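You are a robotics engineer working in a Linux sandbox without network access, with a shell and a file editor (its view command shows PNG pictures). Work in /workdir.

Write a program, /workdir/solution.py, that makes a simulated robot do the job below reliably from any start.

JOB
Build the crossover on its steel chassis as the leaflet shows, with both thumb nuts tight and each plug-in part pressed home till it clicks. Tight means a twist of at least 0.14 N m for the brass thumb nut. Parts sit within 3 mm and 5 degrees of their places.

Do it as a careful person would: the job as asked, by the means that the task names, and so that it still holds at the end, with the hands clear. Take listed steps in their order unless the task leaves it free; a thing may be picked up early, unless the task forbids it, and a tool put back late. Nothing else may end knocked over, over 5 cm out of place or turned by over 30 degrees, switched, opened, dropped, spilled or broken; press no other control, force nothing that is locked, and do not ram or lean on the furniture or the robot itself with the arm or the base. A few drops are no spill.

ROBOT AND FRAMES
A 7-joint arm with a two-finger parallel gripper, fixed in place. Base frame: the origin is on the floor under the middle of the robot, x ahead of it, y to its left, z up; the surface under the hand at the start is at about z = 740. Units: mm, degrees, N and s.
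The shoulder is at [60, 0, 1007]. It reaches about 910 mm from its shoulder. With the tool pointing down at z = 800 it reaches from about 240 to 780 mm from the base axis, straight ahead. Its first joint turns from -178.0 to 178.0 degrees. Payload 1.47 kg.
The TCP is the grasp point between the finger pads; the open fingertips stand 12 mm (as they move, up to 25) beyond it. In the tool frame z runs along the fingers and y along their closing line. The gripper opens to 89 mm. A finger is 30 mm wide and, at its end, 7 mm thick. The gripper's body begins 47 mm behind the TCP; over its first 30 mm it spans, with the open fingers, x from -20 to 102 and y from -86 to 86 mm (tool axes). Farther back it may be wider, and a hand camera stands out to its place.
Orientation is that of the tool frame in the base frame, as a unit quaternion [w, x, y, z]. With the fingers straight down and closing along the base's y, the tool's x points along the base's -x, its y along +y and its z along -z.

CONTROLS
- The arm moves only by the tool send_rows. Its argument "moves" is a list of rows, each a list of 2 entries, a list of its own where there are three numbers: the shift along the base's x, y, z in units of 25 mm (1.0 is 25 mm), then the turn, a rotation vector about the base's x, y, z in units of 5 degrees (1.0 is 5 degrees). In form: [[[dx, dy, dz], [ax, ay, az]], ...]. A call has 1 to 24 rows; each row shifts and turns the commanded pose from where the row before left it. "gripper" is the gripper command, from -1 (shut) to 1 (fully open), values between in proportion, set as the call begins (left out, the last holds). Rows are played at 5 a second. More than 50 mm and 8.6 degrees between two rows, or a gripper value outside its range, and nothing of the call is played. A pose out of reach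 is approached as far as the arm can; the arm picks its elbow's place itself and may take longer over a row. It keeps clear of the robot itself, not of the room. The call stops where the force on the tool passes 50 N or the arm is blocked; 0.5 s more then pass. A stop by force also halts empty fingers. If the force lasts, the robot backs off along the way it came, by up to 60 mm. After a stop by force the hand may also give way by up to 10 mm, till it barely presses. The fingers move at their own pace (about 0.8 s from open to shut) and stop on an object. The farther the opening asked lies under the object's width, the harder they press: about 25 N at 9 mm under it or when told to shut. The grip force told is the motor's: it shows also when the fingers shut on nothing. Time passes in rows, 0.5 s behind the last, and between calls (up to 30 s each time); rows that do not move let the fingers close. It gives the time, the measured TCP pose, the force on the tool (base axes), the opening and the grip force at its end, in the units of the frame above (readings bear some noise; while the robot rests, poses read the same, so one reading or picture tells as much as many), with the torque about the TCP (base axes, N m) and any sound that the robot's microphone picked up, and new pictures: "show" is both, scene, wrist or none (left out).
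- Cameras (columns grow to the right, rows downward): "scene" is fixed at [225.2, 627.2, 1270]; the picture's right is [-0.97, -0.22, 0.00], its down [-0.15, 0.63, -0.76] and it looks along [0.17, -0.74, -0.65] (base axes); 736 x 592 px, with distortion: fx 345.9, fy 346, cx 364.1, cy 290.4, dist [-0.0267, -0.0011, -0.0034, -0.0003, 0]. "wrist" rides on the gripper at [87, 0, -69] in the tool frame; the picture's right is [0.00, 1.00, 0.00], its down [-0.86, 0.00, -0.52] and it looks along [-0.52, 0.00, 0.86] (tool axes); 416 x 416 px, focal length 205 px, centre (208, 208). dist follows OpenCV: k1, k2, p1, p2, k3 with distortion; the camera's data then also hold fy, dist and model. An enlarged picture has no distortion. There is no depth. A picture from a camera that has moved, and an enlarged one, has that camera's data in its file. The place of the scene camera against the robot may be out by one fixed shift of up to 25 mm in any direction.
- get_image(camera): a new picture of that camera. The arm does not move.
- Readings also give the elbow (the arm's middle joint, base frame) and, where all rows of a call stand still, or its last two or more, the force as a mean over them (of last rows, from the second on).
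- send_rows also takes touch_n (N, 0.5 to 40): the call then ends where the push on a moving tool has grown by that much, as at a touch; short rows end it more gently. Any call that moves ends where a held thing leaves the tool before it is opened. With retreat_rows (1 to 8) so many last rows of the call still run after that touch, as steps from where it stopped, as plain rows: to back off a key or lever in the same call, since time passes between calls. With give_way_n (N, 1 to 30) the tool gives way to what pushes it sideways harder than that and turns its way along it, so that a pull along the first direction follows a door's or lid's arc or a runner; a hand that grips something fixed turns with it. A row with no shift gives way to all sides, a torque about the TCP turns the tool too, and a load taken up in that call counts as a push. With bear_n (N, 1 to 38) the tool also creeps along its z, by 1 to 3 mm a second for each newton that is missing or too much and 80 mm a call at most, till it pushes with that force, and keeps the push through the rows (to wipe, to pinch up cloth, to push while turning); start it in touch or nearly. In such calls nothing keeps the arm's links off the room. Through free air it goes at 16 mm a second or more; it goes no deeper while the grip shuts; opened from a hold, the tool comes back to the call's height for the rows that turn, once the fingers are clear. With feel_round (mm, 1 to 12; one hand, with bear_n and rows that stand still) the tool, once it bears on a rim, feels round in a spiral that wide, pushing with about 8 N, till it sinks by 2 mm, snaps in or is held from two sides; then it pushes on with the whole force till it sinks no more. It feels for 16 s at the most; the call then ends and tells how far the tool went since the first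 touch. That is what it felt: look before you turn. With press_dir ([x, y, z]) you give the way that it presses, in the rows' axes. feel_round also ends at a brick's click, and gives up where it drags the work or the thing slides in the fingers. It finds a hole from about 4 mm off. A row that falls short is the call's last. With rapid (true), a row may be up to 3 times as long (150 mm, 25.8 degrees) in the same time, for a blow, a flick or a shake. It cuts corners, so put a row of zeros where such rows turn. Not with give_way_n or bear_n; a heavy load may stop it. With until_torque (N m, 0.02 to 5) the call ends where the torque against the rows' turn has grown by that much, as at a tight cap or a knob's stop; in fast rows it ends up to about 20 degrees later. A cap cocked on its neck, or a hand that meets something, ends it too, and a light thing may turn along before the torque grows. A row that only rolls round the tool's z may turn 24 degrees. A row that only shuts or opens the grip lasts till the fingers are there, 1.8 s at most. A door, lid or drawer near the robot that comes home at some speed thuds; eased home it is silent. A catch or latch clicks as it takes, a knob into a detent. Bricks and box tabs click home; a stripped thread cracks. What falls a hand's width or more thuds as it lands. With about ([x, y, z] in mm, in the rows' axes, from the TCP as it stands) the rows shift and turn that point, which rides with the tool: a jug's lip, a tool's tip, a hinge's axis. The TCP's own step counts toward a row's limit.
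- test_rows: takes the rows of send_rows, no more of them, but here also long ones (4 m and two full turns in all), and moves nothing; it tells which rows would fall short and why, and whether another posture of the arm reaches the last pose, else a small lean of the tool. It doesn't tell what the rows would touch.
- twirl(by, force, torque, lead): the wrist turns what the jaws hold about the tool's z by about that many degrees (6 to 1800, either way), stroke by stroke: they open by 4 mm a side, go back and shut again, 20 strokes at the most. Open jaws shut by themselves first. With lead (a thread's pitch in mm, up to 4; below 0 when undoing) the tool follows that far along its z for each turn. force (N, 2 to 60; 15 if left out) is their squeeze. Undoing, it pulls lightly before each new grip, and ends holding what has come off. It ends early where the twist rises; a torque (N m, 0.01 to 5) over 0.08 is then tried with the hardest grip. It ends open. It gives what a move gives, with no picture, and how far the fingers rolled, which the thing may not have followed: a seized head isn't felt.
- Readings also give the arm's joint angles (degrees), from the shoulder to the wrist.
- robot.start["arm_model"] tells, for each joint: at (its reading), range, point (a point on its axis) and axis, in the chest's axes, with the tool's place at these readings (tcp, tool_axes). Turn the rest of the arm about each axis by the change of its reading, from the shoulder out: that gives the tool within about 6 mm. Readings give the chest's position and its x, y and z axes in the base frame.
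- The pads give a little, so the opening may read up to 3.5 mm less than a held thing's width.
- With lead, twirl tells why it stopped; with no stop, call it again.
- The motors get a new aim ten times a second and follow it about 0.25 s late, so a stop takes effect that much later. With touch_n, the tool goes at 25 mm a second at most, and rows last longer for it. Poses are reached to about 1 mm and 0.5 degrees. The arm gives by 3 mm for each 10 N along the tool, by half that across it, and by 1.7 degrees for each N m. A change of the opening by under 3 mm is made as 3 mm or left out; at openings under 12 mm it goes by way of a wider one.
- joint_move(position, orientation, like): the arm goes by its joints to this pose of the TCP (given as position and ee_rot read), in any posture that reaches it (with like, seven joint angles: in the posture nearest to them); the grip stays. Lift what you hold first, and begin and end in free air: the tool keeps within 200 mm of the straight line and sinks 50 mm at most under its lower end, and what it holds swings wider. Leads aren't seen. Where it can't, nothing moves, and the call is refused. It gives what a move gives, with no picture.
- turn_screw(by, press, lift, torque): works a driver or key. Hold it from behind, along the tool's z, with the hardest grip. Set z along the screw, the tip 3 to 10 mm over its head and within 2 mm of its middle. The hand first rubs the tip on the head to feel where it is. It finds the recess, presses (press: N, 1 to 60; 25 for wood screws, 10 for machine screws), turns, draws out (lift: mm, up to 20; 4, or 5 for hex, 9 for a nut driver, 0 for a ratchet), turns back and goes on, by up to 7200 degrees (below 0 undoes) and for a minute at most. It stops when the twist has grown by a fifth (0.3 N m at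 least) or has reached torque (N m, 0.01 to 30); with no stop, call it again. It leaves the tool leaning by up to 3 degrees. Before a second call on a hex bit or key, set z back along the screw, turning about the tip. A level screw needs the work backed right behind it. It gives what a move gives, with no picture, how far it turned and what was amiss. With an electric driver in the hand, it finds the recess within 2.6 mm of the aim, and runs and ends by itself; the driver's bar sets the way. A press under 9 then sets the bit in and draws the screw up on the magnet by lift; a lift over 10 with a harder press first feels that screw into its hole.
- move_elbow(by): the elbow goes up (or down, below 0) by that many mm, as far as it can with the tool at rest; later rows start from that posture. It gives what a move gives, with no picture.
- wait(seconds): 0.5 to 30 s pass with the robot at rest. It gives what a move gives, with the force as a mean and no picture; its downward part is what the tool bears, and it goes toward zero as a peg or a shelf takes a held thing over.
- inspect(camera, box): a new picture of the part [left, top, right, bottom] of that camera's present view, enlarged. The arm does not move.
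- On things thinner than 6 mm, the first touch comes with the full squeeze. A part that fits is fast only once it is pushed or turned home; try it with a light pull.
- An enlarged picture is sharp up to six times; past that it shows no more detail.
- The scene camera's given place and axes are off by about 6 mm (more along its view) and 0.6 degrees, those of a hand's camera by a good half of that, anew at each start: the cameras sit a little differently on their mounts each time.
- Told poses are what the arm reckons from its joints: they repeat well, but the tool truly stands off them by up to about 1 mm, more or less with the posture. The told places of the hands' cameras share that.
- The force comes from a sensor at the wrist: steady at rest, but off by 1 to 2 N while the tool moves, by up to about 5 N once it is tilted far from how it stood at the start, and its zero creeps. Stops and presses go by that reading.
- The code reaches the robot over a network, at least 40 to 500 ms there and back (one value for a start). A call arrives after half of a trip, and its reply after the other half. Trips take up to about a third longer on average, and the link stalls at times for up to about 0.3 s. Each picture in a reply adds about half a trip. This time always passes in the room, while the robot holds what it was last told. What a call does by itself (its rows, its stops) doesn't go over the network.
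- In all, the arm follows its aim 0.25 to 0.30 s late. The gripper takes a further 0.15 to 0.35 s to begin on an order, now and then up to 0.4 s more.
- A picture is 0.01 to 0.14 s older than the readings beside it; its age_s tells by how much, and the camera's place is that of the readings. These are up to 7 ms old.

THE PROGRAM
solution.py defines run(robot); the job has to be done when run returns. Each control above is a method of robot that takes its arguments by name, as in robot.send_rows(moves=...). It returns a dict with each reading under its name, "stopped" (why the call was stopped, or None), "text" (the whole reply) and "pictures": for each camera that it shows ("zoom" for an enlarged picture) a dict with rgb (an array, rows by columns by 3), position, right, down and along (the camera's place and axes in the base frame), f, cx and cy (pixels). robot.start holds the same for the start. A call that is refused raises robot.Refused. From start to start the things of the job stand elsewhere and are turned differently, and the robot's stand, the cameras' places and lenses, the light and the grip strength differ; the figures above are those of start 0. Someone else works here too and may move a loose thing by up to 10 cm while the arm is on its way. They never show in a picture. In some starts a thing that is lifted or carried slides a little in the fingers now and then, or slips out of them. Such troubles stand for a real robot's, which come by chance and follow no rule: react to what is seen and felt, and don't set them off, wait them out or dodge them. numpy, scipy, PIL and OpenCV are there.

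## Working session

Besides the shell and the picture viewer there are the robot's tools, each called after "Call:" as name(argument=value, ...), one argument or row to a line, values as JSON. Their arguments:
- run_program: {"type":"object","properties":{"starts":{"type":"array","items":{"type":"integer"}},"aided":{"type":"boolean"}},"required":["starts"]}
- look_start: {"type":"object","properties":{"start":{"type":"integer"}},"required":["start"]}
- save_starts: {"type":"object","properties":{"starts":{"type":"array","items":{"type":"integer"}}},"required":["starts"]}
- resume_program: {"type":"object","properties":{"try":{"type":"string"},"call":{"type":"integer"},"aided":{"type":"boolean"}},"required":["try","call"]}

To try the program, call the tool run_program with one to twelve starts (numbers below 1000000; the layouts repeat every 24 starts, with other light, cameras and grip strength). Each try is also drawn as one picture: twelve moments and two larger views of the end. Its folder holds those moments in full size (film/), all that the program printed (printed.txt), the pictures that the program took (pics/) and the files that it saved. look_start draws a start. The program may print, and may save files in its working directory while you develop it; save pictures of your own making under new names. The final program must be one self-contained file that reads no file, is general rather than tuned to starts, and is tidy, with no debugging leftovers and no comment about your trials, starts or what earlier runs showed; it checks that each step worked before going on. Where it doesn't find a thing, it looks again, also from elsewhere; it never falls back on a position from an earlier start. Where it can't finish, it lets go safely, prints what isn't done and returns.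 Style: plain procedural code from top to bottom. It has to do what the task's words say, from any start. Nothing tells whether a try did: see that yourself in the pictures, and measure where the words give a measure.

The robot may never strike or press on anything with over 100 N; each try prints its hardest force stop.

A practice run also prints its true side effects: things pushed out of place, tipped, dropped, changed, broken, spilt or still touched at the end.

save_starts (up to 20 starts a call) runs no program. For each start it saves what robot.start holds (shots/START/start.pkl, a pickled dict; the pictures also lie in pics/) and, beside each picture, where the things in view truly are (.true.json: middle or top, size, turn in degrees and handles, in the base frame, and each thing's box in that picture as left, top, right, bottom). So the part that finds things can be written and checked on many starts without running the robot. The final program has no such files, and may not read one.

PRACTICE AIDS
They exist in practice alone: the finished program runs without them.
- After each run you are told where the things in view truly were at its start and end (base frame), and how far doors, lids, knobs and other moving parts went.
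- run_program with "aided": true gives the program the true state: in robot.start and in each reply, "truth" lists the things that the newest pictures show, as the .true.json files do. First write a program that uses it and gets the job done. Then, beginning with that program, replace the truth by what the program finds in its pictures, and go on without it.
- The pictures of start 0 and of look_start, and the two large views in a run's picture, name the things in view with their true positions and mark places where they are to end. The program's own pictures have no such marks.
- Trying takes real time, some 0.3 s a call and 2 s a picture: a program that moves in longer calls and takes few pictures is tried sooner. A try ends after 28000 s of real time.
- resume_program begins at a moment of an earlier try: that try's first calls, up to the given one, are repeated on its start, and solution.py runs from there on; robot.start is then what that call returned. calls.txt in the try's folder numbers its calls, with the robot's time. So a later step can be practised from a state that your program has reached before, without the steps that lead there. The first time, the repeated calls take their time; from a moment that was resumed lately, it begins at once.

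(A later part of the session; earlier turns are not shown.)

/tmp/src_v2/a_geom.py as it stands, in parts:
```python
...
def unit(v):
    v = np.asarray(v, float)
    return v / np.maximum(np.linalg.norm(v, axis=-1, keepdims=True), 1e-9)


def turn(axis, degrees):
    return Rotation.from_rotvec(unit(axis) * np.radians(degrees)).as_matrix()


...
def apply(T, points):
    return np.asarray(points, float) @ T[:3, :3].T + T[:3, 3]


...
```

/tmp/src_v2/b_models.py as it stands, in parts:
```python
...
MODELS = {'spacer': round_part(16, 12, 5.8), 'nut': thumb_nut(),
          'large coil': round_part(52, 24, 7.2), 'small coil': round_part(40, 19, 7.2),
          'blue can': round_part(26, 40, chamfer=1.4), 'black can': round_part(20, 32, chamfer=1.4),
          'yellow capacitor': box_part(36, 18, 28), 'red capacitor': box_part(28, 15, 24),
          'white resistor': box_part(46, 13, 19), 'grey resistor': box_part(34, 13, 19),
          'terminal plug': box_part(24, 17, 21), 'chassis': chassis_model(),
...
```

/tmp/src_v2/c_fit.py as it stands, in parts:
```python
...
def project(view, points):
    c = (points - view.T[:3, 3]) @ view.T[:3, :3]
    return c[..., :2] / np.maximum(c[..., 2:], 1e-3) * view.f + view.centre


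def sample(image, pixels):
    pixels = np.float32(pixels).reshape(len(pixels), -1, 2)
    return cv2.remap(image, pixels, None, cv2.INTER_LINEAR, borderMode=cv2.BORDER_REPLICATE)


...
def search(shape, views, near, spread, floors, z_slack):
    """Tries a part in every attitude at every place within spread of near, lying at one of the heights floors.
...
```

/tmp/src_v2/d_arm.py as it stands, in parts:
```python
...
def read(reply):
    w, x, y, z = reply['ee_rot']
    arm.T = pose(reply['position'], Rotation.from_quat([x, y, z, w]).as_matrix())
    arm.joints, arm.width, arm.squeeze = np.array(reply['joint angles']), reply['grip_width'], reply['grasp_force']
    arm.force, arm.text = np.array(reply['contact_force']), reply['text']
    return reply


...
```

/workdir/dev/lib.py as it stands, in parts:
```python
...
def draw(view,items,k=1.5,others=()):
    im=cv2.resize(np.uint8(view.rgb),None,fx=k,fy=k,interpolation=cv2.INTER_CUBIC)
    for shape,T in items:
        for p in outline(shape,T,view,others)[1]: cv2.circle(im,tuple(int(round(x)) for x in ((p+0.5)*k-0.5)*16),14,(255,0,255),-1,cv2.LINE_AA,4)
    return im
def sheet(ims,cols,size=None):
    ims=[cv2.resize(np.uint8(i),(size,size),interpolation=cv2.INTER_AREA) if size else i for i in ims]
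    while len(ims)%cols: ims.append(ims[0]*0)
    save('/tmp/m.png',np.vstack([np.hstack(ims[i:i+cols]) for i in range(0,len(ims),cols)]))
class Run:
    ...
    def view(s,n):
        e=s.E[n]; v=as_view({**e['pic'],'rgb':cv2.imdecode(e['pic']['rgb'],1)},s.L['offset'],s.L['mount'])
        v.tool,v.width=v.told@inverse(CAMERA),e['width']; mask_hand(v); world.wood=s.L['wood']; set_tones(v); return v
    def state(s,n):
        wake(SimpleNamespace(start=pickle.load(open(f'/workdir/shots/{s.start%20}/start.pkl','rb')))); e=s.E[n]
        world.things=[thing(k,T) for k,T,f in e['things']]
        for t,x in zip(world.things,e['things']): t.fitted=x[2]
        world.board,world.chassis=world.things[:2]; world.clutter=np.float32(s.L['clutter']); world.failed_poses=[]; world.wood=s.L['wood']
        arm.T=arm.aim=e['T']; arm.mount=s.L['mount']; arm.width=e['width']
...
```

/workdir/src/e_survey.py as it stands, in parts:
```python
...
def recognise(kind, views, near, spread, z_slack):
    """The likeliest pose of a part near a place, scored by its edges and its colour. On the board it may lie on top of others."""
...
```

Call:
run_program(
  starts=[164,165,166,167,169,170,172,174,178,181],
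)

```text
start 164: the program ran to its end; ended at 1915 s after 928 calls; force stops 0; side effects: none; picture: runs/029_start164/film.png
truly, at the start (base frame, mm): crossover chassis middle [665.0, 120.0, 770.0], turned -90.0 degrees; nylon spacer middle [554.0, 508.0, 754.0], turned -85.0 degrees; nylon spacer middle [407.0, 366.0, 746.0], turned 174.0 degrees; nylon spacer middle [580.0, 337.0, 754.0], turned -89.0 degrees; circuit board middle [671.0, 379.0, 772.0], turned -29.0 degrees; large copper coil middle [776.0, -51.0, 760.0], turned 179.0 degrees; small copper coil middle [761.0, -156.0, 757.0], turned 115.0 degrees; brass thumb nut middle [679.0, -85.0, 754.0], turned -68.0 degrees; brass thumb nut middle [550.0, -288.0, 750.0], turned -30.0 degrees; can capacitor middle [799.0, -248.0, 757.0], turned 59.0 degrees; can capacitor middle [516.0, -207.0, 750.0], turned 180.0 degrees; film capacitor middle [617.0, -136.0, 757.0], turned 52.0 degrees; film capacitor middle [586.0, -224.0, 755.0], turned 147.0 degrees; ceramic resistor middle [534.0, -91.0, 750.0], turned -95.0 degrees; ceramic resistor middle [534.0, -156.0, 746.0], turned 87.0 degrees; terminal plug middle [688.0, -220.0, 756.0], turned -170.0 degrees
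truly, at the end (base frame, mm): crossover chassis middle [641.0, 123.0, 770.0], turned -100.0 degrees; circuit board middle [642.0, 123.0, 775.0], turned -100.0 degrees; large copper coil middle [679.0, 188.0, 779.0], turned 74.0 degrees; small copper coil middle [608.0, 53.0, 777.0], turned -177.0 degrees; brass thumb nut middle [678.0, 188.0, 798.0], turned -77.0 degrees; brass thumb nut middle [607.0, 53.0, 793.0], turned -165.0 degrees; can capacitor middle [680.0, 86.0, 787.0], turned -115.0 degrees; can capacitor middle [669.0, 43.0, 783.0], turned -57.0 degrees; film capacitor middle [689.0, 131.0, 781.0], turned 80.0 degrees; film capacitor middle [593.0, 107.0, 779.0], turned 80.0 degrees; ceramic resistor middle [630.0, 198.0, 777.0], turned -100.0 degrees; ceramic resistor middle [599.0, 199.0, 777.0], turned -100.0 degrees; terminal plug middle [601.0, 150.0, 778.0], turned 80.0 degrees; circuit board rest middle [664.0, 413.0, 750.0], turned -89.0 degrees; crossover leaflet middle [947.0, 225.0, 873.0], turned -89.0 degrees; component board middle [665.0, -160.0, 744.0], turned -90.0 degrees
practice drop spacer
Setback: the spacer has slipped out.
practice drop spacer
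Setback: the spacer has slipped out.
Setback: a swing was cut short: the held thing left the tool; the commanded pose is now the measured one.
The crossover is built.

start 165: the program ran to its end; ended at 1822 s after 837 calls; force stops 0; side effects: none; picture: runs/029_start165/film.png
truly, at the start (base frame, mm): crossover chassis middle [641.0, 139.0, 770.0], turned 180.0 degrees; nylon spacer middle [535.0, 487.0, 746.0], turned -20.0 degrees; nylon spacer middle [525.0, 272.0, 746.0], turned 121.0 degrees; circuit board middle [505.0, 351.0, 764.0], turned -150.0 degrees; large copper coil middle [763.0, -42.0, 760.0], turned 53.0 degrees; small copper coil middle [780.0, -236.0, 757.0], turned -173.0 degrees; brass thumb nut middle [778.0, -158.0, 754.0], turned -105.0 degrees; can capacitor middle [648.0, -79.0, 761.0], turned 22.0 degrees; can capacitor middle [523.0, -215.0, 750.0], turned 175.0 degrees; film capacitor middle [636.0, -167.0, 757.0], turned 88.0 degrees; film capacitor middle [585.0, -217.0, 755.0], turned -87.0 degrees; ceramic resistor middle [687.0, -194.0, 754.0], turned 167.0 degrees; ceramic resistor middle [660.0, -122.0, 754.0], turned -179.0 degrees; terminal plug middle [521.0, -131.0, 748.0], turned -170.0 degrees; circuit board rest middle [665.0, 410.0, 750.0], turned -90.0 degrees
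truly, at the end (base frame, mm): crossover chassis middle [604.0, 135.0, 770.0], turned -176.0 degrees; circuit board middle [603.0, 136.0, 775.0], turned -175.0 degrees; large copper coil middle [675.0, 117.0, 779.0], turned 43.0 degrees; small copper coil middle [527.0, 152.0, 777.0], turned -170.0 degrees; brass thumb nut middle [676.0, 116.0, 798.0], turned -114.0 degrees; brass thumb nut middle [527.0, 151.0, 793.0], turned -177.0 degrees; can capacitor middle [577.0, 89.0, 787.0], turned -109.0 degrees; can capacitor middle [533.0, 90.0, 783.0], turned 141.0 degrees; film capacitor middle [623.0, 92.0, 781.0], turned 5.0 degrees; film capacitor middle [576.0, 179.0, 779.0], turned 4.0 degrees; ceramic resistor middle [673.0, 165.0, 777.0], turned 4.0 degrees; ceramic resistor middle [667.0, 196.0, 777.0], turned -176.0 degrees; terminal plug middle [620.0, 182.0, 778.0], turned 5.0 degrees; circuit board rest middle [665.0, 410.0, 750.0], turned -90.0 degrees; crossover leaflet middle [932.0, 76.0, 873.0], turned -87.0 degrees; component board middle [665.0, -160.0, 744.0], turned -90.0 degrees
practice drop spacer
Setback: the spacer has slipped out.
practice drop grey resistor
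Setback: the grey resistor has slipped out.
The crossover is built.

start 166: the program ran to its end; ended at 2118 s after 1073 calls; force stops 0; side effects: none; picture: runs/029_start166/film.png
truly, at the start (base frame, mm): crossover chassis middle [735.0, 117.0, 770.0], turned -88.0 degrees; nylon spacer middle [562.0, 456.0, 746.0], turned -110.0 degrees; nylon spacer middle [712.0, 511.0, 754.0], turned 150.0 degrees; nylon spacer middle [612.0, 216.0, 746.0], turned -132.0 degrees; circuit board middle [566.0, 360.0, 766.0], turned -17.0 degrees; large copper coil middle [696.0, -62.0, 760.0], turned -69.0 degrees; small copper coil middle [830.0, -161.0, 757.0], turned 2.0 degrees; brass thumb nut middle [847.0, -291.0, 746.0], turned -87.0 degrees; brass thumb nut middle [600.0, -277.0, 754.0], turned 41.0 degrees; can capacitor middle [853.0, -95.0, 757.0], turned 68.0 degrees; can capacitor middle [696.0, -245.0, 758.0], turned 20.0 degrees; film capacitor middle [682.0, -128.0, 757.0], turned -110.0 degrees; film capacitor middle [599.0, -139.0, 755.0], turned -161.0 degrees; ceramic resistor middle [613.0, -95.0, 754.0], turned -155.0 degrees; ceramic resistor middle [729.0, -189.0, 754.0], turned 38.0 degrees; terminal plug middle [489.0, -150.0, 748.0], turned 134.0 degrees
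truly, at the end (base frame, mm): crossover chassis middle [647.0, 116.0, 770.0], turned -99.0 degrees; nylon spacer middle [605.0, 229.0, 757.0], turned -175.0 degrees; circuit board middle [647.0, 116.0, 775.0], turned -100.0 degrees; large copper coil middle [684.0, 181.0, 779.0], turned -168.0 degrees; small copper coil middle [614.0, 45.0, 777.0], turned 67.0 degrees; brass thumb nut middle [683.0, 181.0, 798.0], turned -55.0 degrees; brass thumb nut middle [613.0, 45.0, 793.0], turned -28.0 degrees; can capacitor middle [686.0, 79.0, 787.0], turned -148.0 degrees; can capacitor middle [674.0, 36.0, 783.0], turned -21.0 degrees; film capacitor middle [694.0, 124.0, 781.0], turned -100.0 degrees; film capacitor middle [599.0, 100.0, 779.0], turned 80.0 degrees; ceramic resistor middle [636.0, 191.0, 777.0], turned 80.0 degrees; ceramic resistor middle [604.0, 192.0, 777.0], turned 81.0 degrees; terminal plug middle [606.0, 143.0, 778.0], turned 80.0 degrees; circuit board rest middle [706.0, 406.0, 750.0], turned -89.0 degrees; component board middle [715.0, -160.0, 744.0], turned -90.0 degrees
practice drop red capacitor
Setback: the red capacitor has slipped out.
Setback: a move was cut short: stopped in row 3: the held thing left the tool; the commanded pose is now the measured one.
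Setback: the red capacitor sits askew in the fingers.
Setback: the red capacitor sits askew in the fingers.
Setback: the terminal plug sits askew in the fingers.
The crossover is built.

start 167: the program ran to its end; ended at 1595 s after 856 calls; force stops 0; side effects: none; picture: runs/029_start167/film.png
truly, at the start (base frame, mm): crossover chassis middle [608.0, 133.0, 770.0], turned -178.0 degrees; nylon spacer middle [492.0, 503.0, 746.0], turned 146.0 degrees; nylon spacer middle [584.0, 281.0, 754.0], turned -117.0 degrees; nylon spacer middle [647.0, 261.0, 746.0], turned -66.0 degrees; circuit board middle [595.0, 390.0, 772.0], turned 172.0 degrees; large copper coil middle [703.0, -24.0, 757.0], turned 38.0 degrees; small copper coil middle [714.0, -161.0, 757.0], turned 139.0 degrees; brass thumb nut middle [771.0, -278.0, 754.0], turned -179.0 degrees; brass thumb nut middle [695.0, -245.0, 754.0], turned -90.0 degrees; can capacitor middle [836.0, -147.0, 753.0], turned -139.0 degrees; can capacitor middle [585.0, -164.0, 758.0], turned 89.0 degrees; film capacitor middle [652.0, -247.0, 757.0], turned -154.0 degrees; film capacitor middle [529.0, -185.0, 752.0], turned 145.0 degrees; ceramic resistor middle [606.0, -108.0, 754.0], turned -123.0 degrees; ceramic resistor middle [533.0, -254.0, 750.0], turned -81.0 degrees; terminal plug middle [523.0, -103.0, 748.0], turned -77.0 degrees
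truly, at the end (base frame, mm): crossover chassis middle [608.0, 133.0, 770.0], turned -178.0 degrees; circuit board middle [607.0, 133.0, 775.0], turned -178.0 degrees; large copper coil middle [678.0, 110.0, 779.0], turned -169.0 degrees; small copper coil middle [532.0, 153.0, 777.0], turned 157.0 degrees; brass thumb nut middle [679.0, 110.0, 798.0], turned -176.0 degrees; brass thumb nut middle [532.0, 152.0, 793.0], turned -74.0 degrees; can capacitor middle [579.0, 88.0, 787.0], turned 120.0 degrees; can capacitor middle [534.0, 91.0, 783.0], turned -116.0 degrees; film capacitor middle [625.0, 89.0, 781.0], turned -178.0 degrees; film capacitor middle [582.0, 177.0, 779.0], turned 2.0 degrees; ceramic resistor middle [678.0, 160.0, 777.0], turned -178.0 degrees; ceramic resistor middle [673.0, 191.0, 777.0], turned 2.0 degrees; terminal plug middle [625.0, 179.0, 778.0], turned 2.0 degrees; circuit board rest middle [665.0, 410.0, 750.0], turned -90.0 degrees; crossover leaflet middle [913.0, 89.0, 873.0], turned -88.0 degrees; component board middle [666.0, -160.0, 744.0], turned -90.0 degrees
Setback: a swing was cut short: the held thing left the tool; the commanded pose is now the measured one.
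Setback: a move was cut short: stopped in row 8: the held thing left the tool; the commanded pose is now the measured one.
Setback: a move was cut short: stopped in row 3: the held thing left the tool; the commanded pose is now the measured one.
Setback: a move was cut short: stopped in row 1: the held thing left the tool; the commanded pose is now the measured one.
Setback: the fingers did not close on the grey resistor as they should.
The crossover is built.

start 169: the program ran to its end; ended at 2152 s after 1195 calls; force stops 0; side effects: none; picture: runs/029_start169/film.png
truly, at the start (base frame, mm): crossover chassis middle [715.0, 170.0, 770.0], turned -90.0 degrees; nylon spacer middle [508.0, 558.0, 746.0], turned 96.0 degrees; nylon spacer middle [624.0, 321.0, 746.0], turned -64.0 degrees; circuit board middle [565.0, 402.0, 768.0], turned -172.0 degrees; large copper coil middle [820.0, -10.0, 760.0], turned 50.0 degrees; small copper coil middle [719.0, -3.0, 757.0], turned -80.0 degrees; brass thumb nut middle [786.0, -183.0, 754.0], turned 85.0 degrees; brass thumb nut middle [691.0, -240.0, 748.0], turned 4.0 degrees; can capacitor middle [762.0, -259.0, 753.0], turned -100.0 degrees; can capacitor middle [582.0, -144.0, 754.0], turned -149.0 degrees; film capacitor middle [728.0, -97.0, 757.0], turned 144.0 degrees; film capacitor middle [677.0, -101.0, 755.0], turned -74.0 degrees; ceramic resistor middle [576.0, -59.0, 751.0], turned -27.0 degrees; ceramic resistor middle [733.0, -192.0, 754.0], turned -18.0 degrees; terminal plug middle [670.0, -171.0, 756.0], turned 90.0 degrees
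truly, at the end (base frame, mm): crossover chassis middle [638.0, 170.0, 770.0], turned -81.0 degrees; circuit board middle [638.0, 171.0, 775.0], turned -81.0 degrees; large copper coil middle [653.0, 243.0, 779.0], turned -51.0 degrees; small copper coil middle [627.0, 93.0, 777.0], turned 3.0 degrees; brass thumb nut middle [627.0, 93.0, 793.0], turned 74.0 degrees; brass thumb nut middle [652.0, 243.0, 798.0], turned -89.0 degrees; can capacitor middle [686.0, 148.0, 787.0], turned -128.0 degrees; can capacitor middle [689.0, 104.0, 783.0], turned 11.0 degrees; film capacitor middle [680.0, 194.0, 781.0], turned -81.0 degrees; film capacitor middle [597.0, 141.0, 779.0], turned 99.0 degrees; ceramic resistor middle [604.0, 239.0, 777.0], turned 98.0 degrees; ceramic resistor middle [574.0, 230.0, 777.0], turned -81.0 degrees; terminal plug middle [591.0, 184.0, 778.0], turned -81.0 degrees; circuit board rest middle [715.0, 460.0, 750.0], turned -90.0 degrees; component board middle [715.0, -110.0, 744.0], turned -90.0 degrees; crossover leaflet middle [991.0, 78.0, 873.0], turned -88.0 degrees
Setback: the spacer is not where it was.
Setback: the spacer is not where it was.
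practice drop spacer
Setback: the spacer has slipped out.
practice drop spacer
Setback: the spacer has slipped out.
Setback: the black can is no longer there.
Setback: the black can is not where it was.
practice drop white resistor
Setback: the white resistor has slipped out.
Setback: the fingers did not close on the white resistor as they should.
The crossover is built.

start 170: the program ran to its end; ended at 1950 s after 1033 calls; force stops 0; side effects: none; picture: runs/029_start170/film.png
truly, at the start (base frame, mm): crossover chassis middle [617.0, 18.0, 770.0], turned 87.0 degrees; nylon spacer middle [500.0, 254.0, 746.0], turned 76.0 degrees; nylon spacer middle [485.0, 391.0, 746.0], turned -169.0 degrees; nylon spacer middle [606.0, 170.0, 746.0], turned 76.0 degrees; circuit board middle [620.0, 294.0, 772.0], turned 164.0 degrees; large copper coil middle [754.0, -198.0, 760.0], turned -93.0 degrees; small copper coil middle [750.0, -278.0, 757.0], turned -93.0 degrees; brass thumb nut middle [785.0, -365.0, 754.0], turned 65.0 degrees; brass thumb nut middle [701.0, -355.0, 754.0], turned -93.0 degrees; can capacitor middle [682.0, -161.0, 761.0], turned 27.0 degrees; can capacitor middle [681.0, -249.0, 764.0], turned -93.0 degrees; film capacitor middle [644.0, -283.0, 757.0], turned -9.0 degrees; film capacitor middle [528.0, -349.0, 747.0], turned -70.0 degrees; ceramic resistor middle [620.0, -214.0, 754.0], turned -149.0 degrees; ceramic resistor middle [657.0, -352.0, 754.0], turned -163.0 degrees; terminal plug middle [542.0, -233.0, 748.0], turned 113.0 degrees
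truly, at the end (base frame, mm): crossover chassis middle [613.0, 17.0, 770.0], turned 89.0 degrees; nylon spacer middle [551.0, -87.0, 757.0], turned -131.0 degrees; circuit board middle [612.0, 18.0, 775.0], turned 89.0 degrees; large copper coil middle [587.0, -51.0, 779.0], turned -15.0 degrees; small copper coil middle [636.0, 93.0, 777.0], turned -173.0 degrees; brass thumb nut middle [587.0, -52.0, 798.0], turned 14.0 degrees; brass thumb nut middle [636.0, 92.0, 793.0], turned -95.0 degrees; can capacitor middle [569.0, 49.0, 787.0], turned 97.0 degrees; can capacitor middle [573.0, 93.0, 783.0], turned -140.0 degrees; film capacitor middle [567.0, 3.0, 781.0], turned 89.0 degrees; film capacitor middle [658.0, 41.0, 779.0], turned -91.0 degrees; ceramic resistor middle [635.0, -54.0, 777.0], turned 89.0 degrees; ceramic resistor middle [666.0, -51.0, 777.0], turned 89.0 degrees; terminal plug middle [657.0, -3.0, 778.0], turned 90.0 degrees; crossover leaflet middle [922.0, 63.0, 873.0], turned -91.0 degrees; component board middle [675.0, -269.0, 744.0], turned -93.0 degrees
practice drop spacer
Setback: the spacer has slipped out.
practice drop spacer
Setback: the spacer has slipped out.
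Setback: the spacer does not go on.
Setback: the fingers did not close on the spacer as they should.
Setback: the spacer is not where it was.
Setback: a swing was cut short: the held thing left the tool; the commanded pose is now the measured one.
practice drop nut
Setback: the nut has slipped out.
practice drop white resistor
Setback: the white resistor has slipped out.
Setback: the white resistor is not where it was.
The crossover is built.

start 172: the program ran to its end; ended at 1822 s after 862 calls; force stops 0; side effects: none; picture: runs/029_start172/film.png
truly, at the start (base frame, mm): crossover chassis middle [637.0, 168.0, 770.0], turned 98.0 degrees; nylon spacer middle [513.0, 455.0, 746.0], turned -131.0 degrees; nylon spacer middle [530.0, 388.0, 746.0], turned 134.0 degrees; nylon spacer middle [564.0, 432.0, 754.0], turned 19.0 degrees; circuit board middle [627.0, 493.0, 772.0], turned -23.0 degrees; large copper coil middle [754.0, -14.0, 760.0], turned 110.0 degrees; small copper coil middle [797.0, -98.0, 754.0], turned -75.0 degrees; brass thumb nut middle [783.0, -239.0, 749.0], turned -35.0 degrees; brass thumb nut middle [651.0, -245.0, 746.0], turned 66.0 degrees; can capacitor middle [802.0, -162.0, 757.0], turned -29.0 degrees; can capacitor middle [560.0, -196.0, 758.0], turned 53.0 degrees; film capacitor middle [630.0, -124.0, 757.0], turned -70.0 degrees; film capacitor middle [603.0, -195.0, 755.0], turned 58.0 degrees; ceramic resistor middle [566.0, -54.0, 754.0], turned 138.0 degrees; ceramic resistor middle [678.0, -129.0, 754.0], turned 78.0 degrees; terminal plug middle [549.0, -117.0, 756.0], turned -129.0 degrees
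truly, at the end (base frame, mm): crossover chassis middle [637.0, 168.0, 770.0], turned 98.0 degrees; nylon spacer middle [593.0, 55.0, 757.0], turned 4.0 degrees; circuit board middle [637.0, 169.0, 775.0], turned 99.0 degrees; large copper coil middle [689.0, 27.0, 766.0], turned -178.0 degrees; small copper coil middle [797.0, -98.0, 754.0], turned -75.0 degrees; brass thumb nut middle [783.0, -239.0, 749.0], turned -35.0 degrees; brass thumb nut middle [651.0, -245.0, 746.0], turned 66.0 degrees; can capacitor middle [802.0, -162.0, 757.0], turned -29.0 degrees; can capacitor middle [560.0, -196.0, 758.0], turned 53.0 degrees; film capacitor middle [630.0, -124.0, 757.0], turned -70.0 degrees; film capacitor middle [603.0, -195.0, 755.0], turned 58.0 degrees; ceramic resistor middle [566.0, -54.0, 754.0], turned 138.0 degrees; ceramic resistor middle [678.0, -129.0, 754.0], turned 78.0 degrees; terminal plug middle [549.0, -117.0, 756.0], turned -129.0 degrees; component board middle [665.0, -110.0, 744.0], turned -90.0 degrees; blue shorts middle [453.0, -393.0, 830.0], its own corners (two of the hem, then the upper outer ends) [[473.0, -349.0, 807.0], [324.0, -366.0, 765.0], [343.0, -462.0, 773.0], [486.0, -469.0, 764.0]], the middle of its top edge [385.0, -405.0, 780.0], 18% lying open
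Setback: the fingers did not close on the spacer as they should.
Setback: a swing was cut short: the held thing left the tool; the commanded pose is now the measured one.
practice drop spacer
Setback: the spacer has slipped out.
Setback: a swing was cut short: the held thing left the tool; the commanded pose is now the measured one.
Setback: no large coil is to be seen.
Setback: no large coil is to be seen.
Setback: the large coil is not where it was.
Setback: the large coil is not where it was.
Setback: no large coil is to be seen.
Setback: the large coil is not where it was.
Setback: the large coil is not where it was.
Setback: no large coil is to be seen.
Setback: the large coil is no longer there.
Setback: the large coil is not where it was.
Setback: the large coil is not where it was.
Setback: the large coil is not where it was.
Setback: no large coil is to be seen.
Not done: large coil, small coil, nut, nut, blue can, black can, yellow capacitor, red capacitor, white resistor, grey resistor, terminal plug

start 174: the program ran to its end; ended at 1743 s after 884 calls; force stops 0; side effects: none; picture: runs/029_start174/film.png
truly, at the start (base frame, mm): crossover chassis middle [681.0, 219.0, 770.0], turned -92.0 degrees; nylon spacer middle [565.0, 327.0, 746.0], turned 53.0 degrees; circuit board middle [513.0, 496.0, 768.0], turned -130.0 degrees; large copper coil middle [740.0, 15.0, 760.0], turned -90.0 degrees; small copper coil middle [716.0, -52.0, 757.0], turned -31.0 degrees; brass thumb nut middle [775.0, -151.0, 754.0], turned -58.0 degrees; brass thumb nut middle [708.0, -114.0, 754.0], turned 65.0 degrees; can capacitor middle [670.0, 20.0, 768.0], turned -90.0 degrees; can capacitor middle [629.0, 4.0, 758.0], turned -13.0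 degrees; film capacitor middle [641.0, -56.0, 757.0], turned -103.0 degrees; film capacitor middle [560.0, -4.0, 755.0], turned 130.0 degrees; ceramic resistor middle [595.0, -137.0, 754.0], turned 86.0 degrees; ceramic resistor middle [529.0, -78.0, 749.0], turned 88.0 degrees; terminal plug middle [529.0, -133.0, 748.0], turned -150.0 degrees; blue shorts middle [453.0, -343.0, 830.0], its own corners (two of the hem, then the upper outer ends) [[473.0, -299.0, 807.0], [324.0, -317.0, 765.0], [343.0, -412.0, 773.0], [486.0, -419.0, 764.0]], the middle of its top edge [385.0, -355.0, 780.0], 18% lying open; beige shorts middle [450.0, -334.0, 770.0], its own corners (two of the hem, then the upper outer ends) [[459.0, -288.0, 745.0], [327.0, -298.0, 745.0], [330.0, -402.0, 749.0], [479.0, -427.0, 746.0]], the middle of its top edge [373.0, -354.0, 745.0], 18% lying open
truly, at the end (base frame, mm): crossover chassis middle [606.0, 210.0, 770.0], turned -100.0 degrees; circuit board middle [607.0, 210.0, 775.0], turned -100.0 degrees; large copper coil middle [643.0, 275.0, 779.0], turned 170.0 degrees; small copper coil middle [571.0, 141.0, 777.0], turned 37.0 degrees; brass thumb nut middle [643.0, 275.0, 798.0], turned -43.0 degrees; brass thumb nut middle [571.0, 140.0, 793.0], turned 66.0 degrees; can capacitor middle [645.0, 173.0, 787.0], turned -70.0 degrees; can capacitor middle [633.0, 130.0, 783.0], turned 1.0 degrees; film capacitor middle [654.0, 218.0, 781.0], turned -101.0 degrees; film capacitor middle [558.0, 195.0, 779.0], turned -99.0 degrees; ceramic resistor middle [596.0, 285.0, 777.0], turned 81.0 degrees; ceramic resistor middle [565.0, 287.0, 777.0], turned 80.0 degrees; terminal plug middle [566.0, 238.0, 778.0], turned -100.0 degrees;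 circuit board rest middle [665.0, 510.0, 750.0], turned -90.0 degrees; component board middle [665.0, -60.0, 744.0], turned -90.0 degrees; crossover leaflet middle [945.0, 209.0, 873.0], turned -90.0 degrees
Setback: the spacer is no longer there.
Setback: the spacer is not where it was.
practice drop spacer
Setback: the spacer has slipped out.
The crossover is built.

start 178: the program ran to its end; ended at 2142 s after 1170 calls; force stops 0; side effects: none; picture: runs/029_start178/film.png
truly, at the start (base frame, mm): crossover chassis middle [601.0, 74.0, 770.0], turned -4.0 degrees; circuit board middle [594.0, 346.0, 772.0], turned -66.0 degrees; large copper coil middle [765.0, -123.0, 760.0], turned -7.0 degrees; small copper coil middle [744.0, -211.0, 757.0], turned -88.0 degrees; brass thumb nut middle [769.0, -321.0, 754.0], turned 126.0 degrees; brass thumb nut middle [605.0, -342.0, 748.0], turned -77.0 degrees; can capacitor middle [664.0, -33.0, 753.0], turned -74.0 degrees; can capacitor middle [627.0, -152.0, 758.0], turned -91.0 degrees; film capacitor middle [525.0, -202.0, 749.0], turned 75.0 degrees; film capacitor middle [632.0, -296.0, 760.0], turned -88.0 degrees; ceramic resistor middle [666.0, -147.0, 754.0], turned -87.0 degrees; ceramic resistor middle [582.0, -190.0, 754.0], turned -52.0 degrees; terminal plug middle [563.0, -258.0, 756.0], turned -133.0 degrees
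truly, at the end (base frame, mm): crossover chassis middle [601.0, 73.0, 770.0], turned -4.0 degrees; nylon spacer middle [492.0, 20.0, 757.0], turned -101.0 degrees; circuit board middle [602.0, 74.0, 775.0], turned -4.0 degrees; large copper coil middle [534.0, 104.0, 779.0], turned -14.0 degrees; small copper coil middle [675.0, 46.0, 777.0], turned 81.0 degrees; brass thumb nut middle [675.0, 46.0, 793.0], turned 52.0 degrees; brass thumb nut middle [533.0, 103.0, 798.0], turned 177.0 degrees; can capacitor middle [635.0, 116.0, 787.0], turned -1.0 degrees; can capacitor middle [678.0, 109.0, 783.0], turned 47.0 degrees; film capacitor middle [589.0, 120.0, 781.0], turned -4.0 degrees; film capacitor middle [623.0, 28.0, 779.0], turned -3.0 degrees; ceramic resistor middle [529.0, 55.0, 777.0], turned -3.0 degrees; ceramic resistor middle [531.0, 24.0, 777.0], turned -4.0 degrees; terminal plug middle [579.0, 30.0, 778.0], turned -4.0 degrees; component board middle [669.0, -209.0, 744.0], turned -88.0 degrees; crossover leaflet middle [904.0, 164.0, 873.0], turned -90.0 degrees
practice drop spacer
Setback: the spacer has slipped out.
Setback: the spacer is not where it was.
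Setback: the small coil is no longer there.
Setback: the small coil is not where it was.
Setback: the nut is not where it was.
practice drop nut
Setback: the nut has slipped out.
Setback: no nut is to be seen.
Setback: no nut is to be seen.
Setback: no nut is to be seen.
practice drop black can
Setback: the black can has slipped out.
Setback: the fingers did not close on the terminal plug as they should.
The crossover is built.

start 181: the program ran to its end; ended at 1952 s after 840 calls; force stops 0; side effects: none; picture: runs/029_start181/film.png
truly, at the start (base frame, mm): crossover chassis middle [588.0, 121.0, 770.0], turned 172.0 degrees; nylon spacer middle [508.0, 441.0, 746.0], turned -100.0 degrees; nylon spacer middle [434.0, 400.0, 746.0], turned -66.0 degrees; nylon spacer middle [550.0, 243.0, 746.0], turned 19.0 degrees; nylon spacer middle [524.0, 325.0, 746.0], turned 174.0 degrees; circuit board middle [669.0, 444.0, 772.0], turned -10.0 degrees; large copper coil middle [740.0, -85.0, 760.0], turned -90.0 degrees; small copper coil middle [775.0, -179.0, 757.0], turned 14.0 degrees; brass thumb nut middle [795.0, -126.0, 748.0], turned 21.0 degrees; brass thumb nut middle [463.0, -291.0, 746.0], turned -85.0 degrees; can capacitor middle [693.0, 5.0, 753.0], turned -124.0 degrees; can capacitor middle [690.0, -110.0, 758.0], turned -29.0 degrees; film capacitor middle [527.0, -109.0, 749.0], turned -78.0 degrees; film capacitor middle [653.0, -235.0, 755.0], turned -108.0 degrees; ceramic resistor middle [665.0, -177.0, 754.0], turned 70.0 degrees; ceramic resistor middle [574.0, -137.0, 754.0], turned 158.0 degrees
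truly, at the end (base frame, mm): crossover chassis middle [587.0, 121.0, 770.0], turned 172.0 degrees; circuit board middle [587.0, 122.0, 775.0], turned 172.0 degrees; large copper coil middle [653.0, 87.0, 779.0], turned 52.0 degrees; small copper coil middle [516.0, 154.0, 777.0], turned -4.0 degrees; brass thumb nut middle [516.0, 153.0, 793.0], turned 33.0 degrees; brass thumb nut middle [653.0, 86.0, 798.0], turned 159.0 degrees; can capacitor middle [551.0, 82.0, 787.0], turned 178.0 degrees; can capacitor middle [508.0, 92.0, 783.0], turned -178.0 degrees; film capacitor middle [596.0, 75.0, 781.0], turned -8.0 degrees; film capacitor middle [569.0, 170.0, 779.0], turned 172.0 degrees; ceramic resistor middle [662.0, 135.0, 777.0], turned 172.0 degrees; ceramic resistor middle [662.0, 166.0, 777.0], turned 172.0 degrees; terminal plug middle [613.0, 163.0, 778.0], turned -8.0 degrees; circuit board rest middle [665.0, 410.0, 750.0], turned -90.0 degrees; crossover leaflet middle [951.0, 70.0, 873.0], turned -91.0 degrees; component board middle [665.0, -160.0, 744.0], turned -90.0 degrees
practice drop spacer
Setback: the spacer has slipped out.
Setback: the black can is no longer there.
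Setback: the black can is not where it was.
practice drop terminal plug
Setback: the terminal plug has slipped out.
The crossover is built.
```

```bash
cd /workdir; grep '^\*' runs/029_start172/trace.txt | sed -n '/plan large coil/,$p' | cut -c1-150 | head -32; echo; grep '^\*' runs/029_start178/trace.txt | sed -n '/INJECT drop nut/,$p' | cut -c1-150 | head -34
```

```text
* 316 plan large coil [-0.00 -0.00 1.00] 2.13 True 0 0.46 0.00
* 320 hover large coil 0.82 [-0.90 -0.60 0.00] pic[72]
* 322 grip large coil -0.90 [0.08 0.50 0.49]
* 325 SETBACK a swing was cut short: the held thing left the tool; the commanded pose is now the measured one
* 341 seat large coil 0.14 0.04 [0.65 -0.57 8.7] 2.28 pic[73, 74]
* 365 SETBACK no large coil is to be seen
* 373 examine large coil 0.08 [613.8 31.2 821.0] [-0.00 -0.90 0.45] 0.20 pic[75, 76]
* 377 seat large coil 0.11 0.06 [0.50 -0.32 5.7] 3.1 pic[77, 78]
* 407 examine large coil 0.13 [568.7 -53.4 773.8] [-0.69 -0.73 0.02] 0.18 pic[79, 80]
* 411 examine large coil 0.07 [582.3 263.5 814.7] [-0.09 0.97 0.23] 0.15 pic[81, 82]
* 415 examine large coil 0.05 [575.7 86.3 794.8] [-0.99 -0.00 0.14] 0.12 pic[83, 84]
* 419 examine large coil 0.08 [567.7 136.6 777.2] [0.98 0.21 -0.01] 0.15 pic[85, 86]
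* 423 examine large coil 0.05 [554.7 213.4 796.2] [-0.98 -0.02 0.18] 0.12 pic[87, 88]
* 423 SETBACK no large coil is to be seen
* 431 examine large coil 0.08 [615.3 32.1 820.3] [0.01 -0.90 0.44] 0.23 pic[89, 90]
* 435 seat large coil 0.12 0.07 [0.12 0.01 1.68] 2.49 pic[91, 92]
* 439 examine large coil 0.05 [613.6 37.9 777.2] [0.01 1.00 0.03] 0.10 pic[93, 94]
* 439 SETBACK the large coil is not where it was
* 447 examine large coil 0.10 [566.6 -59.8 773.7] [-0.68 -0.73 -0.02] 0.14 pic[95, 96]
* 451 examine large coil 0.08 [619.4 49.2 794.8] [-0.06 0.96 0.26] 0.17 pic[97, 98]
* 459 examine large coil 0.09 [610.1 25.4 805.9] [-0.00 -0.91 0.42] 0.22 pic[99, 100]
* 463 seat large coil 0.14 0.06 [-0.44 -0.38 -0.92] 3.8 pic[101, 102]
* 467 examine large coil 0.06 [613.0 41.3 777.3] [-0.24 0.97 0.01] 0.12 pic[103, 104]
* 467 SETBACK the large coil is not where it was
* 475 examine large coil 0.09 [566.2 -60.5 774.0] [-0.70 -0.72 0.02] 0.13 pic[105, 106]
* 479 examine large coil 0.06 [609.9 28.9 806.1] [-0.02 0.93 0.36] 0.14 pic[107, 108]
* 487 examine large coil 0.09 [629.9 37.9 781.5] [0.00 -0.90 0.44] 0.21 pic[109, 110]
* 491 seat large coil 0.14 0.07 [-0.61 -0.25 -1.07] 4.1 pic[111, 112]
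* 520 examine large coil 0.12 [568.2 -52.2 774.4] [0.68 0.73 -0.07] 0.17 pic[113, 114]
* 524 examine large coil 0.05 [574.8 190.3 771.3] [0.32 -0.04 0.95] 0.09 pic[115, 116]
* 528 examine large coil 0.05 [581.0 150.5 819.2] [1.00 0.00 0.04] 0.15 pic[117, 118]
* 532 examine large coil 0.05 [572.8 65.5 783.9] [-0.93 -0.31 0.17] 0.12 pic[119, 120]

* 508 INJECT drop nut [506.3 75.9 826.3]
* 510 SETBACK the nut has slipped out
* 522 examine nut 0.30 [506.9 77.5 775.5] [0.07 0.03 1.00] 0.36 pic[126, 127]
* 550 examine nut 0.33 [505.6 76.0 775.2] [-0.01 0.16 0.99] 0.39 pic[128, 129]
* 554 examine nut 0.13 [588.7 123.9 781.2] [-0.06 -1.00 -0.03] 0.26 pic[130, 131]
* 558 examine nut 0.13 [594.6 122.9 782.6] [-0.06 -1.00 -0.04] 0.28 pic[132, 133]
* 558 SETBACK no nut is to be seen
* 586 examine nut 0.32 [505.5 76.1 774.7] [0.00 0.15 0.99] 0.40 pic[134, 135]
* 590 examine nut 0.12 [597.8 119.3 779.4] [-0.90 -0.01 -0.43] 0.25 pic[136, 137]
* 590 SETBACK no nut is to be seen
* 618 examine nut 0.28 [505.5 75.8 774.9] [0.03 0.24 0.97] 0.36 pic[138, 139]
* 622 examine nut 0.12 [597.7 119.0 779.7] [-0.91 0.00 -0.43] 0.24 pic[140, 141]
* 622 SETBACK no nut is to be seen
* 650 examine nut 0.28 [505.4 76.3 775.3] [0.02 0.14 0.99] 0.36 pic[142, 143]
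* 654 examine nut 0.37 [505.3 75.3 775.1] [-0.01 0.16 0.99] 0.41 pic[144, 145]
* 654 plan nut [-0.01 0.16 0.99] 14.4 False 6.5 39.3 6.4
* 658 hover nut 0.66 [0.94 0.69 -0.00] pic[146]
* 660 grip nut 0.10 [-0.06 -0.37 -0.04]
* 665 put nut [432.6 296.1 746.5] -0.04
* 672 examine nut 0.49 [431.5 296.6 745.9] [0.00 0.02 1.00] 0.54 pic[147, 148]
* 672 plan nut [0.00 0.00 1.00] 1.45 True 0 -0.64 0.00
* 676 hover nut 0.67 [0.52 -0.03 0.00] pic[149]
* 678 grip nut 0.10 [0.01 -0.07 -0.27]
* 684 hold nut 0.56 [0.06 -0.13 0.17] [-0.00 -0.09 0.00] pic[150]
* 685 plate board 0.72 [-0.76 -1.09 0.40] pic[151, 152]
* 687 down 8.0 [0.39 0.03] [0.10 0.20 -0.30]
* 688 felt 6.1 [-1.21 -1.57] [1.60 0.70 0.20]
* 690 pull 0.00 [1.70 0.90 -0.20]
* 692 twirl 5.0 [0.02 -0.26 0.93] [0.60 0.30 -0.50] 300.0
* 694 twirl 3.0 [0.52 -0.56 0.23] [0.30 0.50 -0.40] 720.0
* 696 twirl 1.02 [-0.08 -1.06 1.73] [0.20 0.40 -0.50] 720.0
* 698 twirl 0.12 [-0.78 -0.26 -0.97] [0.60 0.40 -0.20] 323.0
* 700 twirl 0.12 [-0.08 -0.46 0.33] [0.50 0.50 0.00] 1.00
* 703 home nut 0.75 [0.02 0.08 -0.05] 0.02 pic[153]
```

View /workdir/runs/029_start172/film.png

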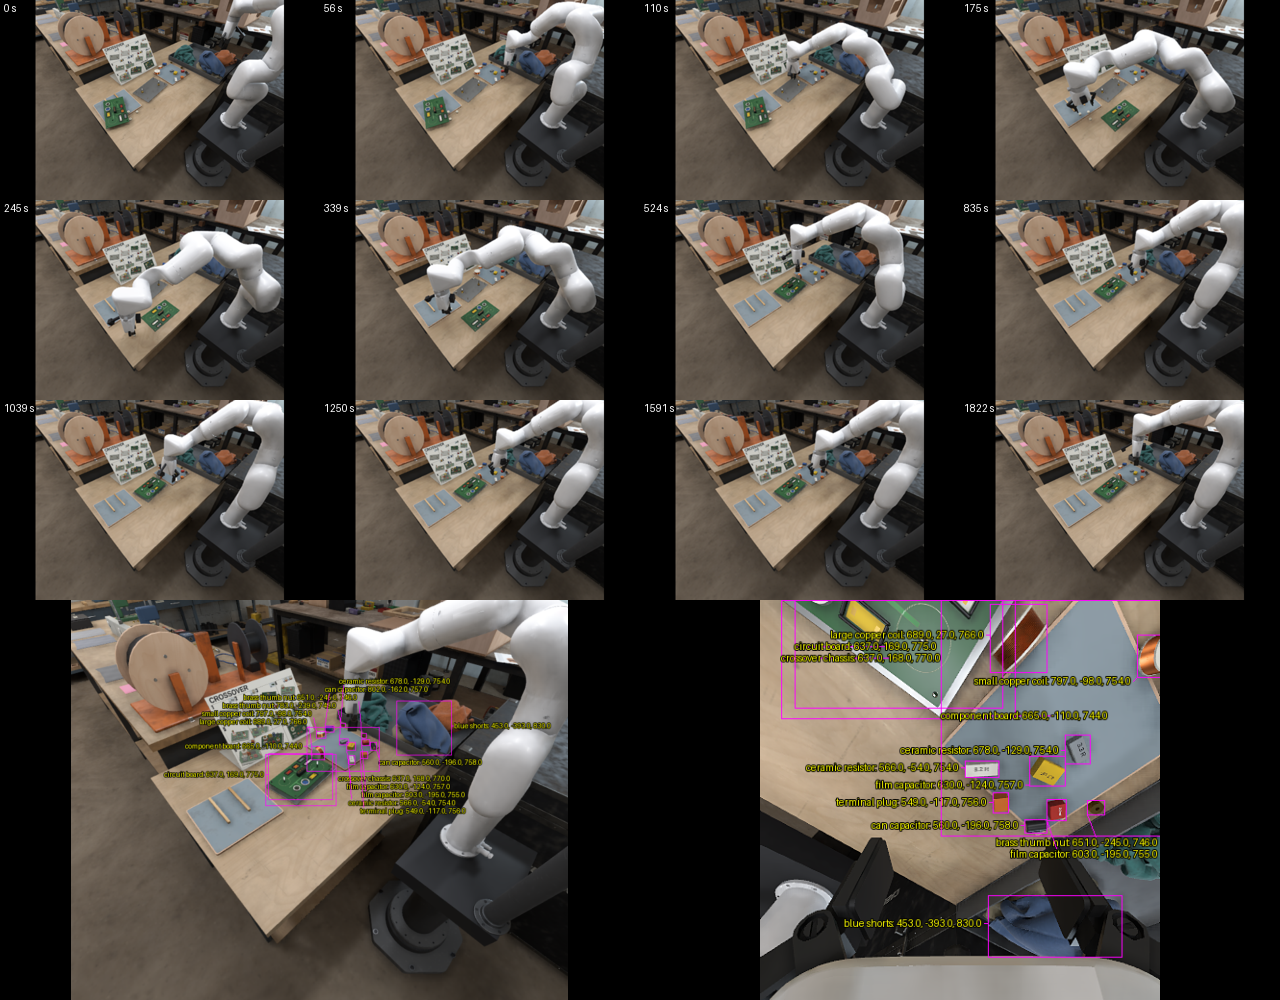

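```bash
cd /workdir && cat > /tmp/t8.py <<'E'
exec(open('/workdir/dev/lib.py').read())
R=Run('029_start172'); print([n for n in R.E if 324<n<370])
pt=np.array([689,27,766.]); ims=[]
R.state(331)
for ns in ((331,333),):
    ns=[n for n in R.E if 325<n<336]; print(ns)
    views=[R.view(n) for n in ns]
    r=recognise('large coil',views[:2],pt,10.5,0.25); print(r.score,r.support,r.T[:3,3],r.T[:3,2])
    ims+=[draw(v,[(r.shape,r.T)],1) for v in views[:2]]
    fs=search(MODELS['large coil'],views[:2],pt,10.5,[740],0.25); T,s=max(fs,key=lambda f:f[1]); print(s,T[:3,3],T[:3,2])
    ims+=[draw(v,[(r.shape,T)],1) for v in views[:2]]
    pts=apply(T,[np.r_[22*np.cos(a),22*np.sin(a),z] for a in np.linspace(0,6.28,60) for z in (-6,0,6)]); pts=pts[pts[:,2]>T[2,3]+6]
    for v in views[:2]:
        t=sample(v.tones,project(v,pts))[:,0]; print(np.percentile(t,(5,25,50,75,95),axis=0).T)
sheet(ims,4,420)
# winding seen from the side on upright coils, many runs
import glob
A=[]
for d in sorted(glob.glob('/workdir/runs/02[5-9]*/log.pkl'))[::2]:
    R=Run(d.split('/')[3])
    for w in R.notes:
        if w[2]=='examine' and w[4]=='coil' and float(w[5])>0.4:
            n=int(w[1]); R.state(n); kind=w[3]+' coil'; c=np.array([float(x.strip('[]')) for x in w[6:9]]); v=R.view(n)
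            e=unit((v.T[:3,3]-c)*(1,1,0)); D=MODELS[kind].size[0]/2-4
            pts=np.array([c+turn(Z,a)@e*D+Z*z for a in range(-40,41,10) for z in (-7,-5)])
            A.append(np.median(sample(v.tones,project(v,pts))[:,0],0))
print(np.percentile(A,(5,25,50,75,95),axis=0).T,len(A))
E
OMP_NUM_THREADS=1 python3 /tmp/t8.py; grep -n 'likeness\|TONES' src/*.py | cut -c1-150
```

```text
[331, 333, 335, 337, 339, 341, 343, 345, 347, 349, 351, 353, 355, 357, 359, 361, 363, 365, 367, 369]
[331, 333, 335]
0.05613490137102877 0.5000456887146983 [687.55  27.12 765.92] [ 0.04 -1.    0.01]
0.5000456887146983 [687.55  27.12 765.92] [ 0.04 -1.    0.01]
[[ 0.48  0.54  0.61  0.67  0.71]
 [ 0.35  0.45  0.52  0.65  0.74]
 [-1.51 -1.33 -1.24 -1.06 -0.72]]
[[ 0.33  0.52  0.57  0.61  0.66]
 [ 0.22  0.47  0.57  0.62  0.7 ]
 [-1.48 -1.21 -1.13 -0.96 -0.81]]
[[-0.14 -0.13 -0.12 -0.11 -0.06]
 [-0.17 -0.17 -0.16 -0.15 -0.11]
 [ 0.21  0.36  0.39  0.42  0.46]] 45
src/b_models.py:143:TONES = {'wood': ((0, 0, 0), (0.05, 0.06, 0.35)), 'chassis': NEUTRAL, 'parts mat': BLUE_GREY, 'board rest': BLUE_GREY,
src/c_fit.py:161:def likeness(tones, kind):
src/c_fit.py:162:    middle, spread = np.float32(TONES[kind])
src/e_survey.py:63:    total = sum(likeness(tones, kind) * seen for tones, seen in layers)
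src/e_survey.py:126:        spot, ground = (cv2.GaussianBlur(likeness(view.tones, k), (0, 0), b) for k, b in ((kind, blur), ('board', 4 * blur)))
src/e_survey.py:150:    wood = np.max([likeness(tones, 'wood') * seen for tones, seen in layers], 0) > 0.3
src/e_survey.py:172:    shares = [likeness(sample(view.tones, project(view, points))[:, 0], kind).mean() for view in views]
src/e_survey.py:198:        colour, light = likeness(tones, kind) * seen, np.float32(tones[..., 2])
```

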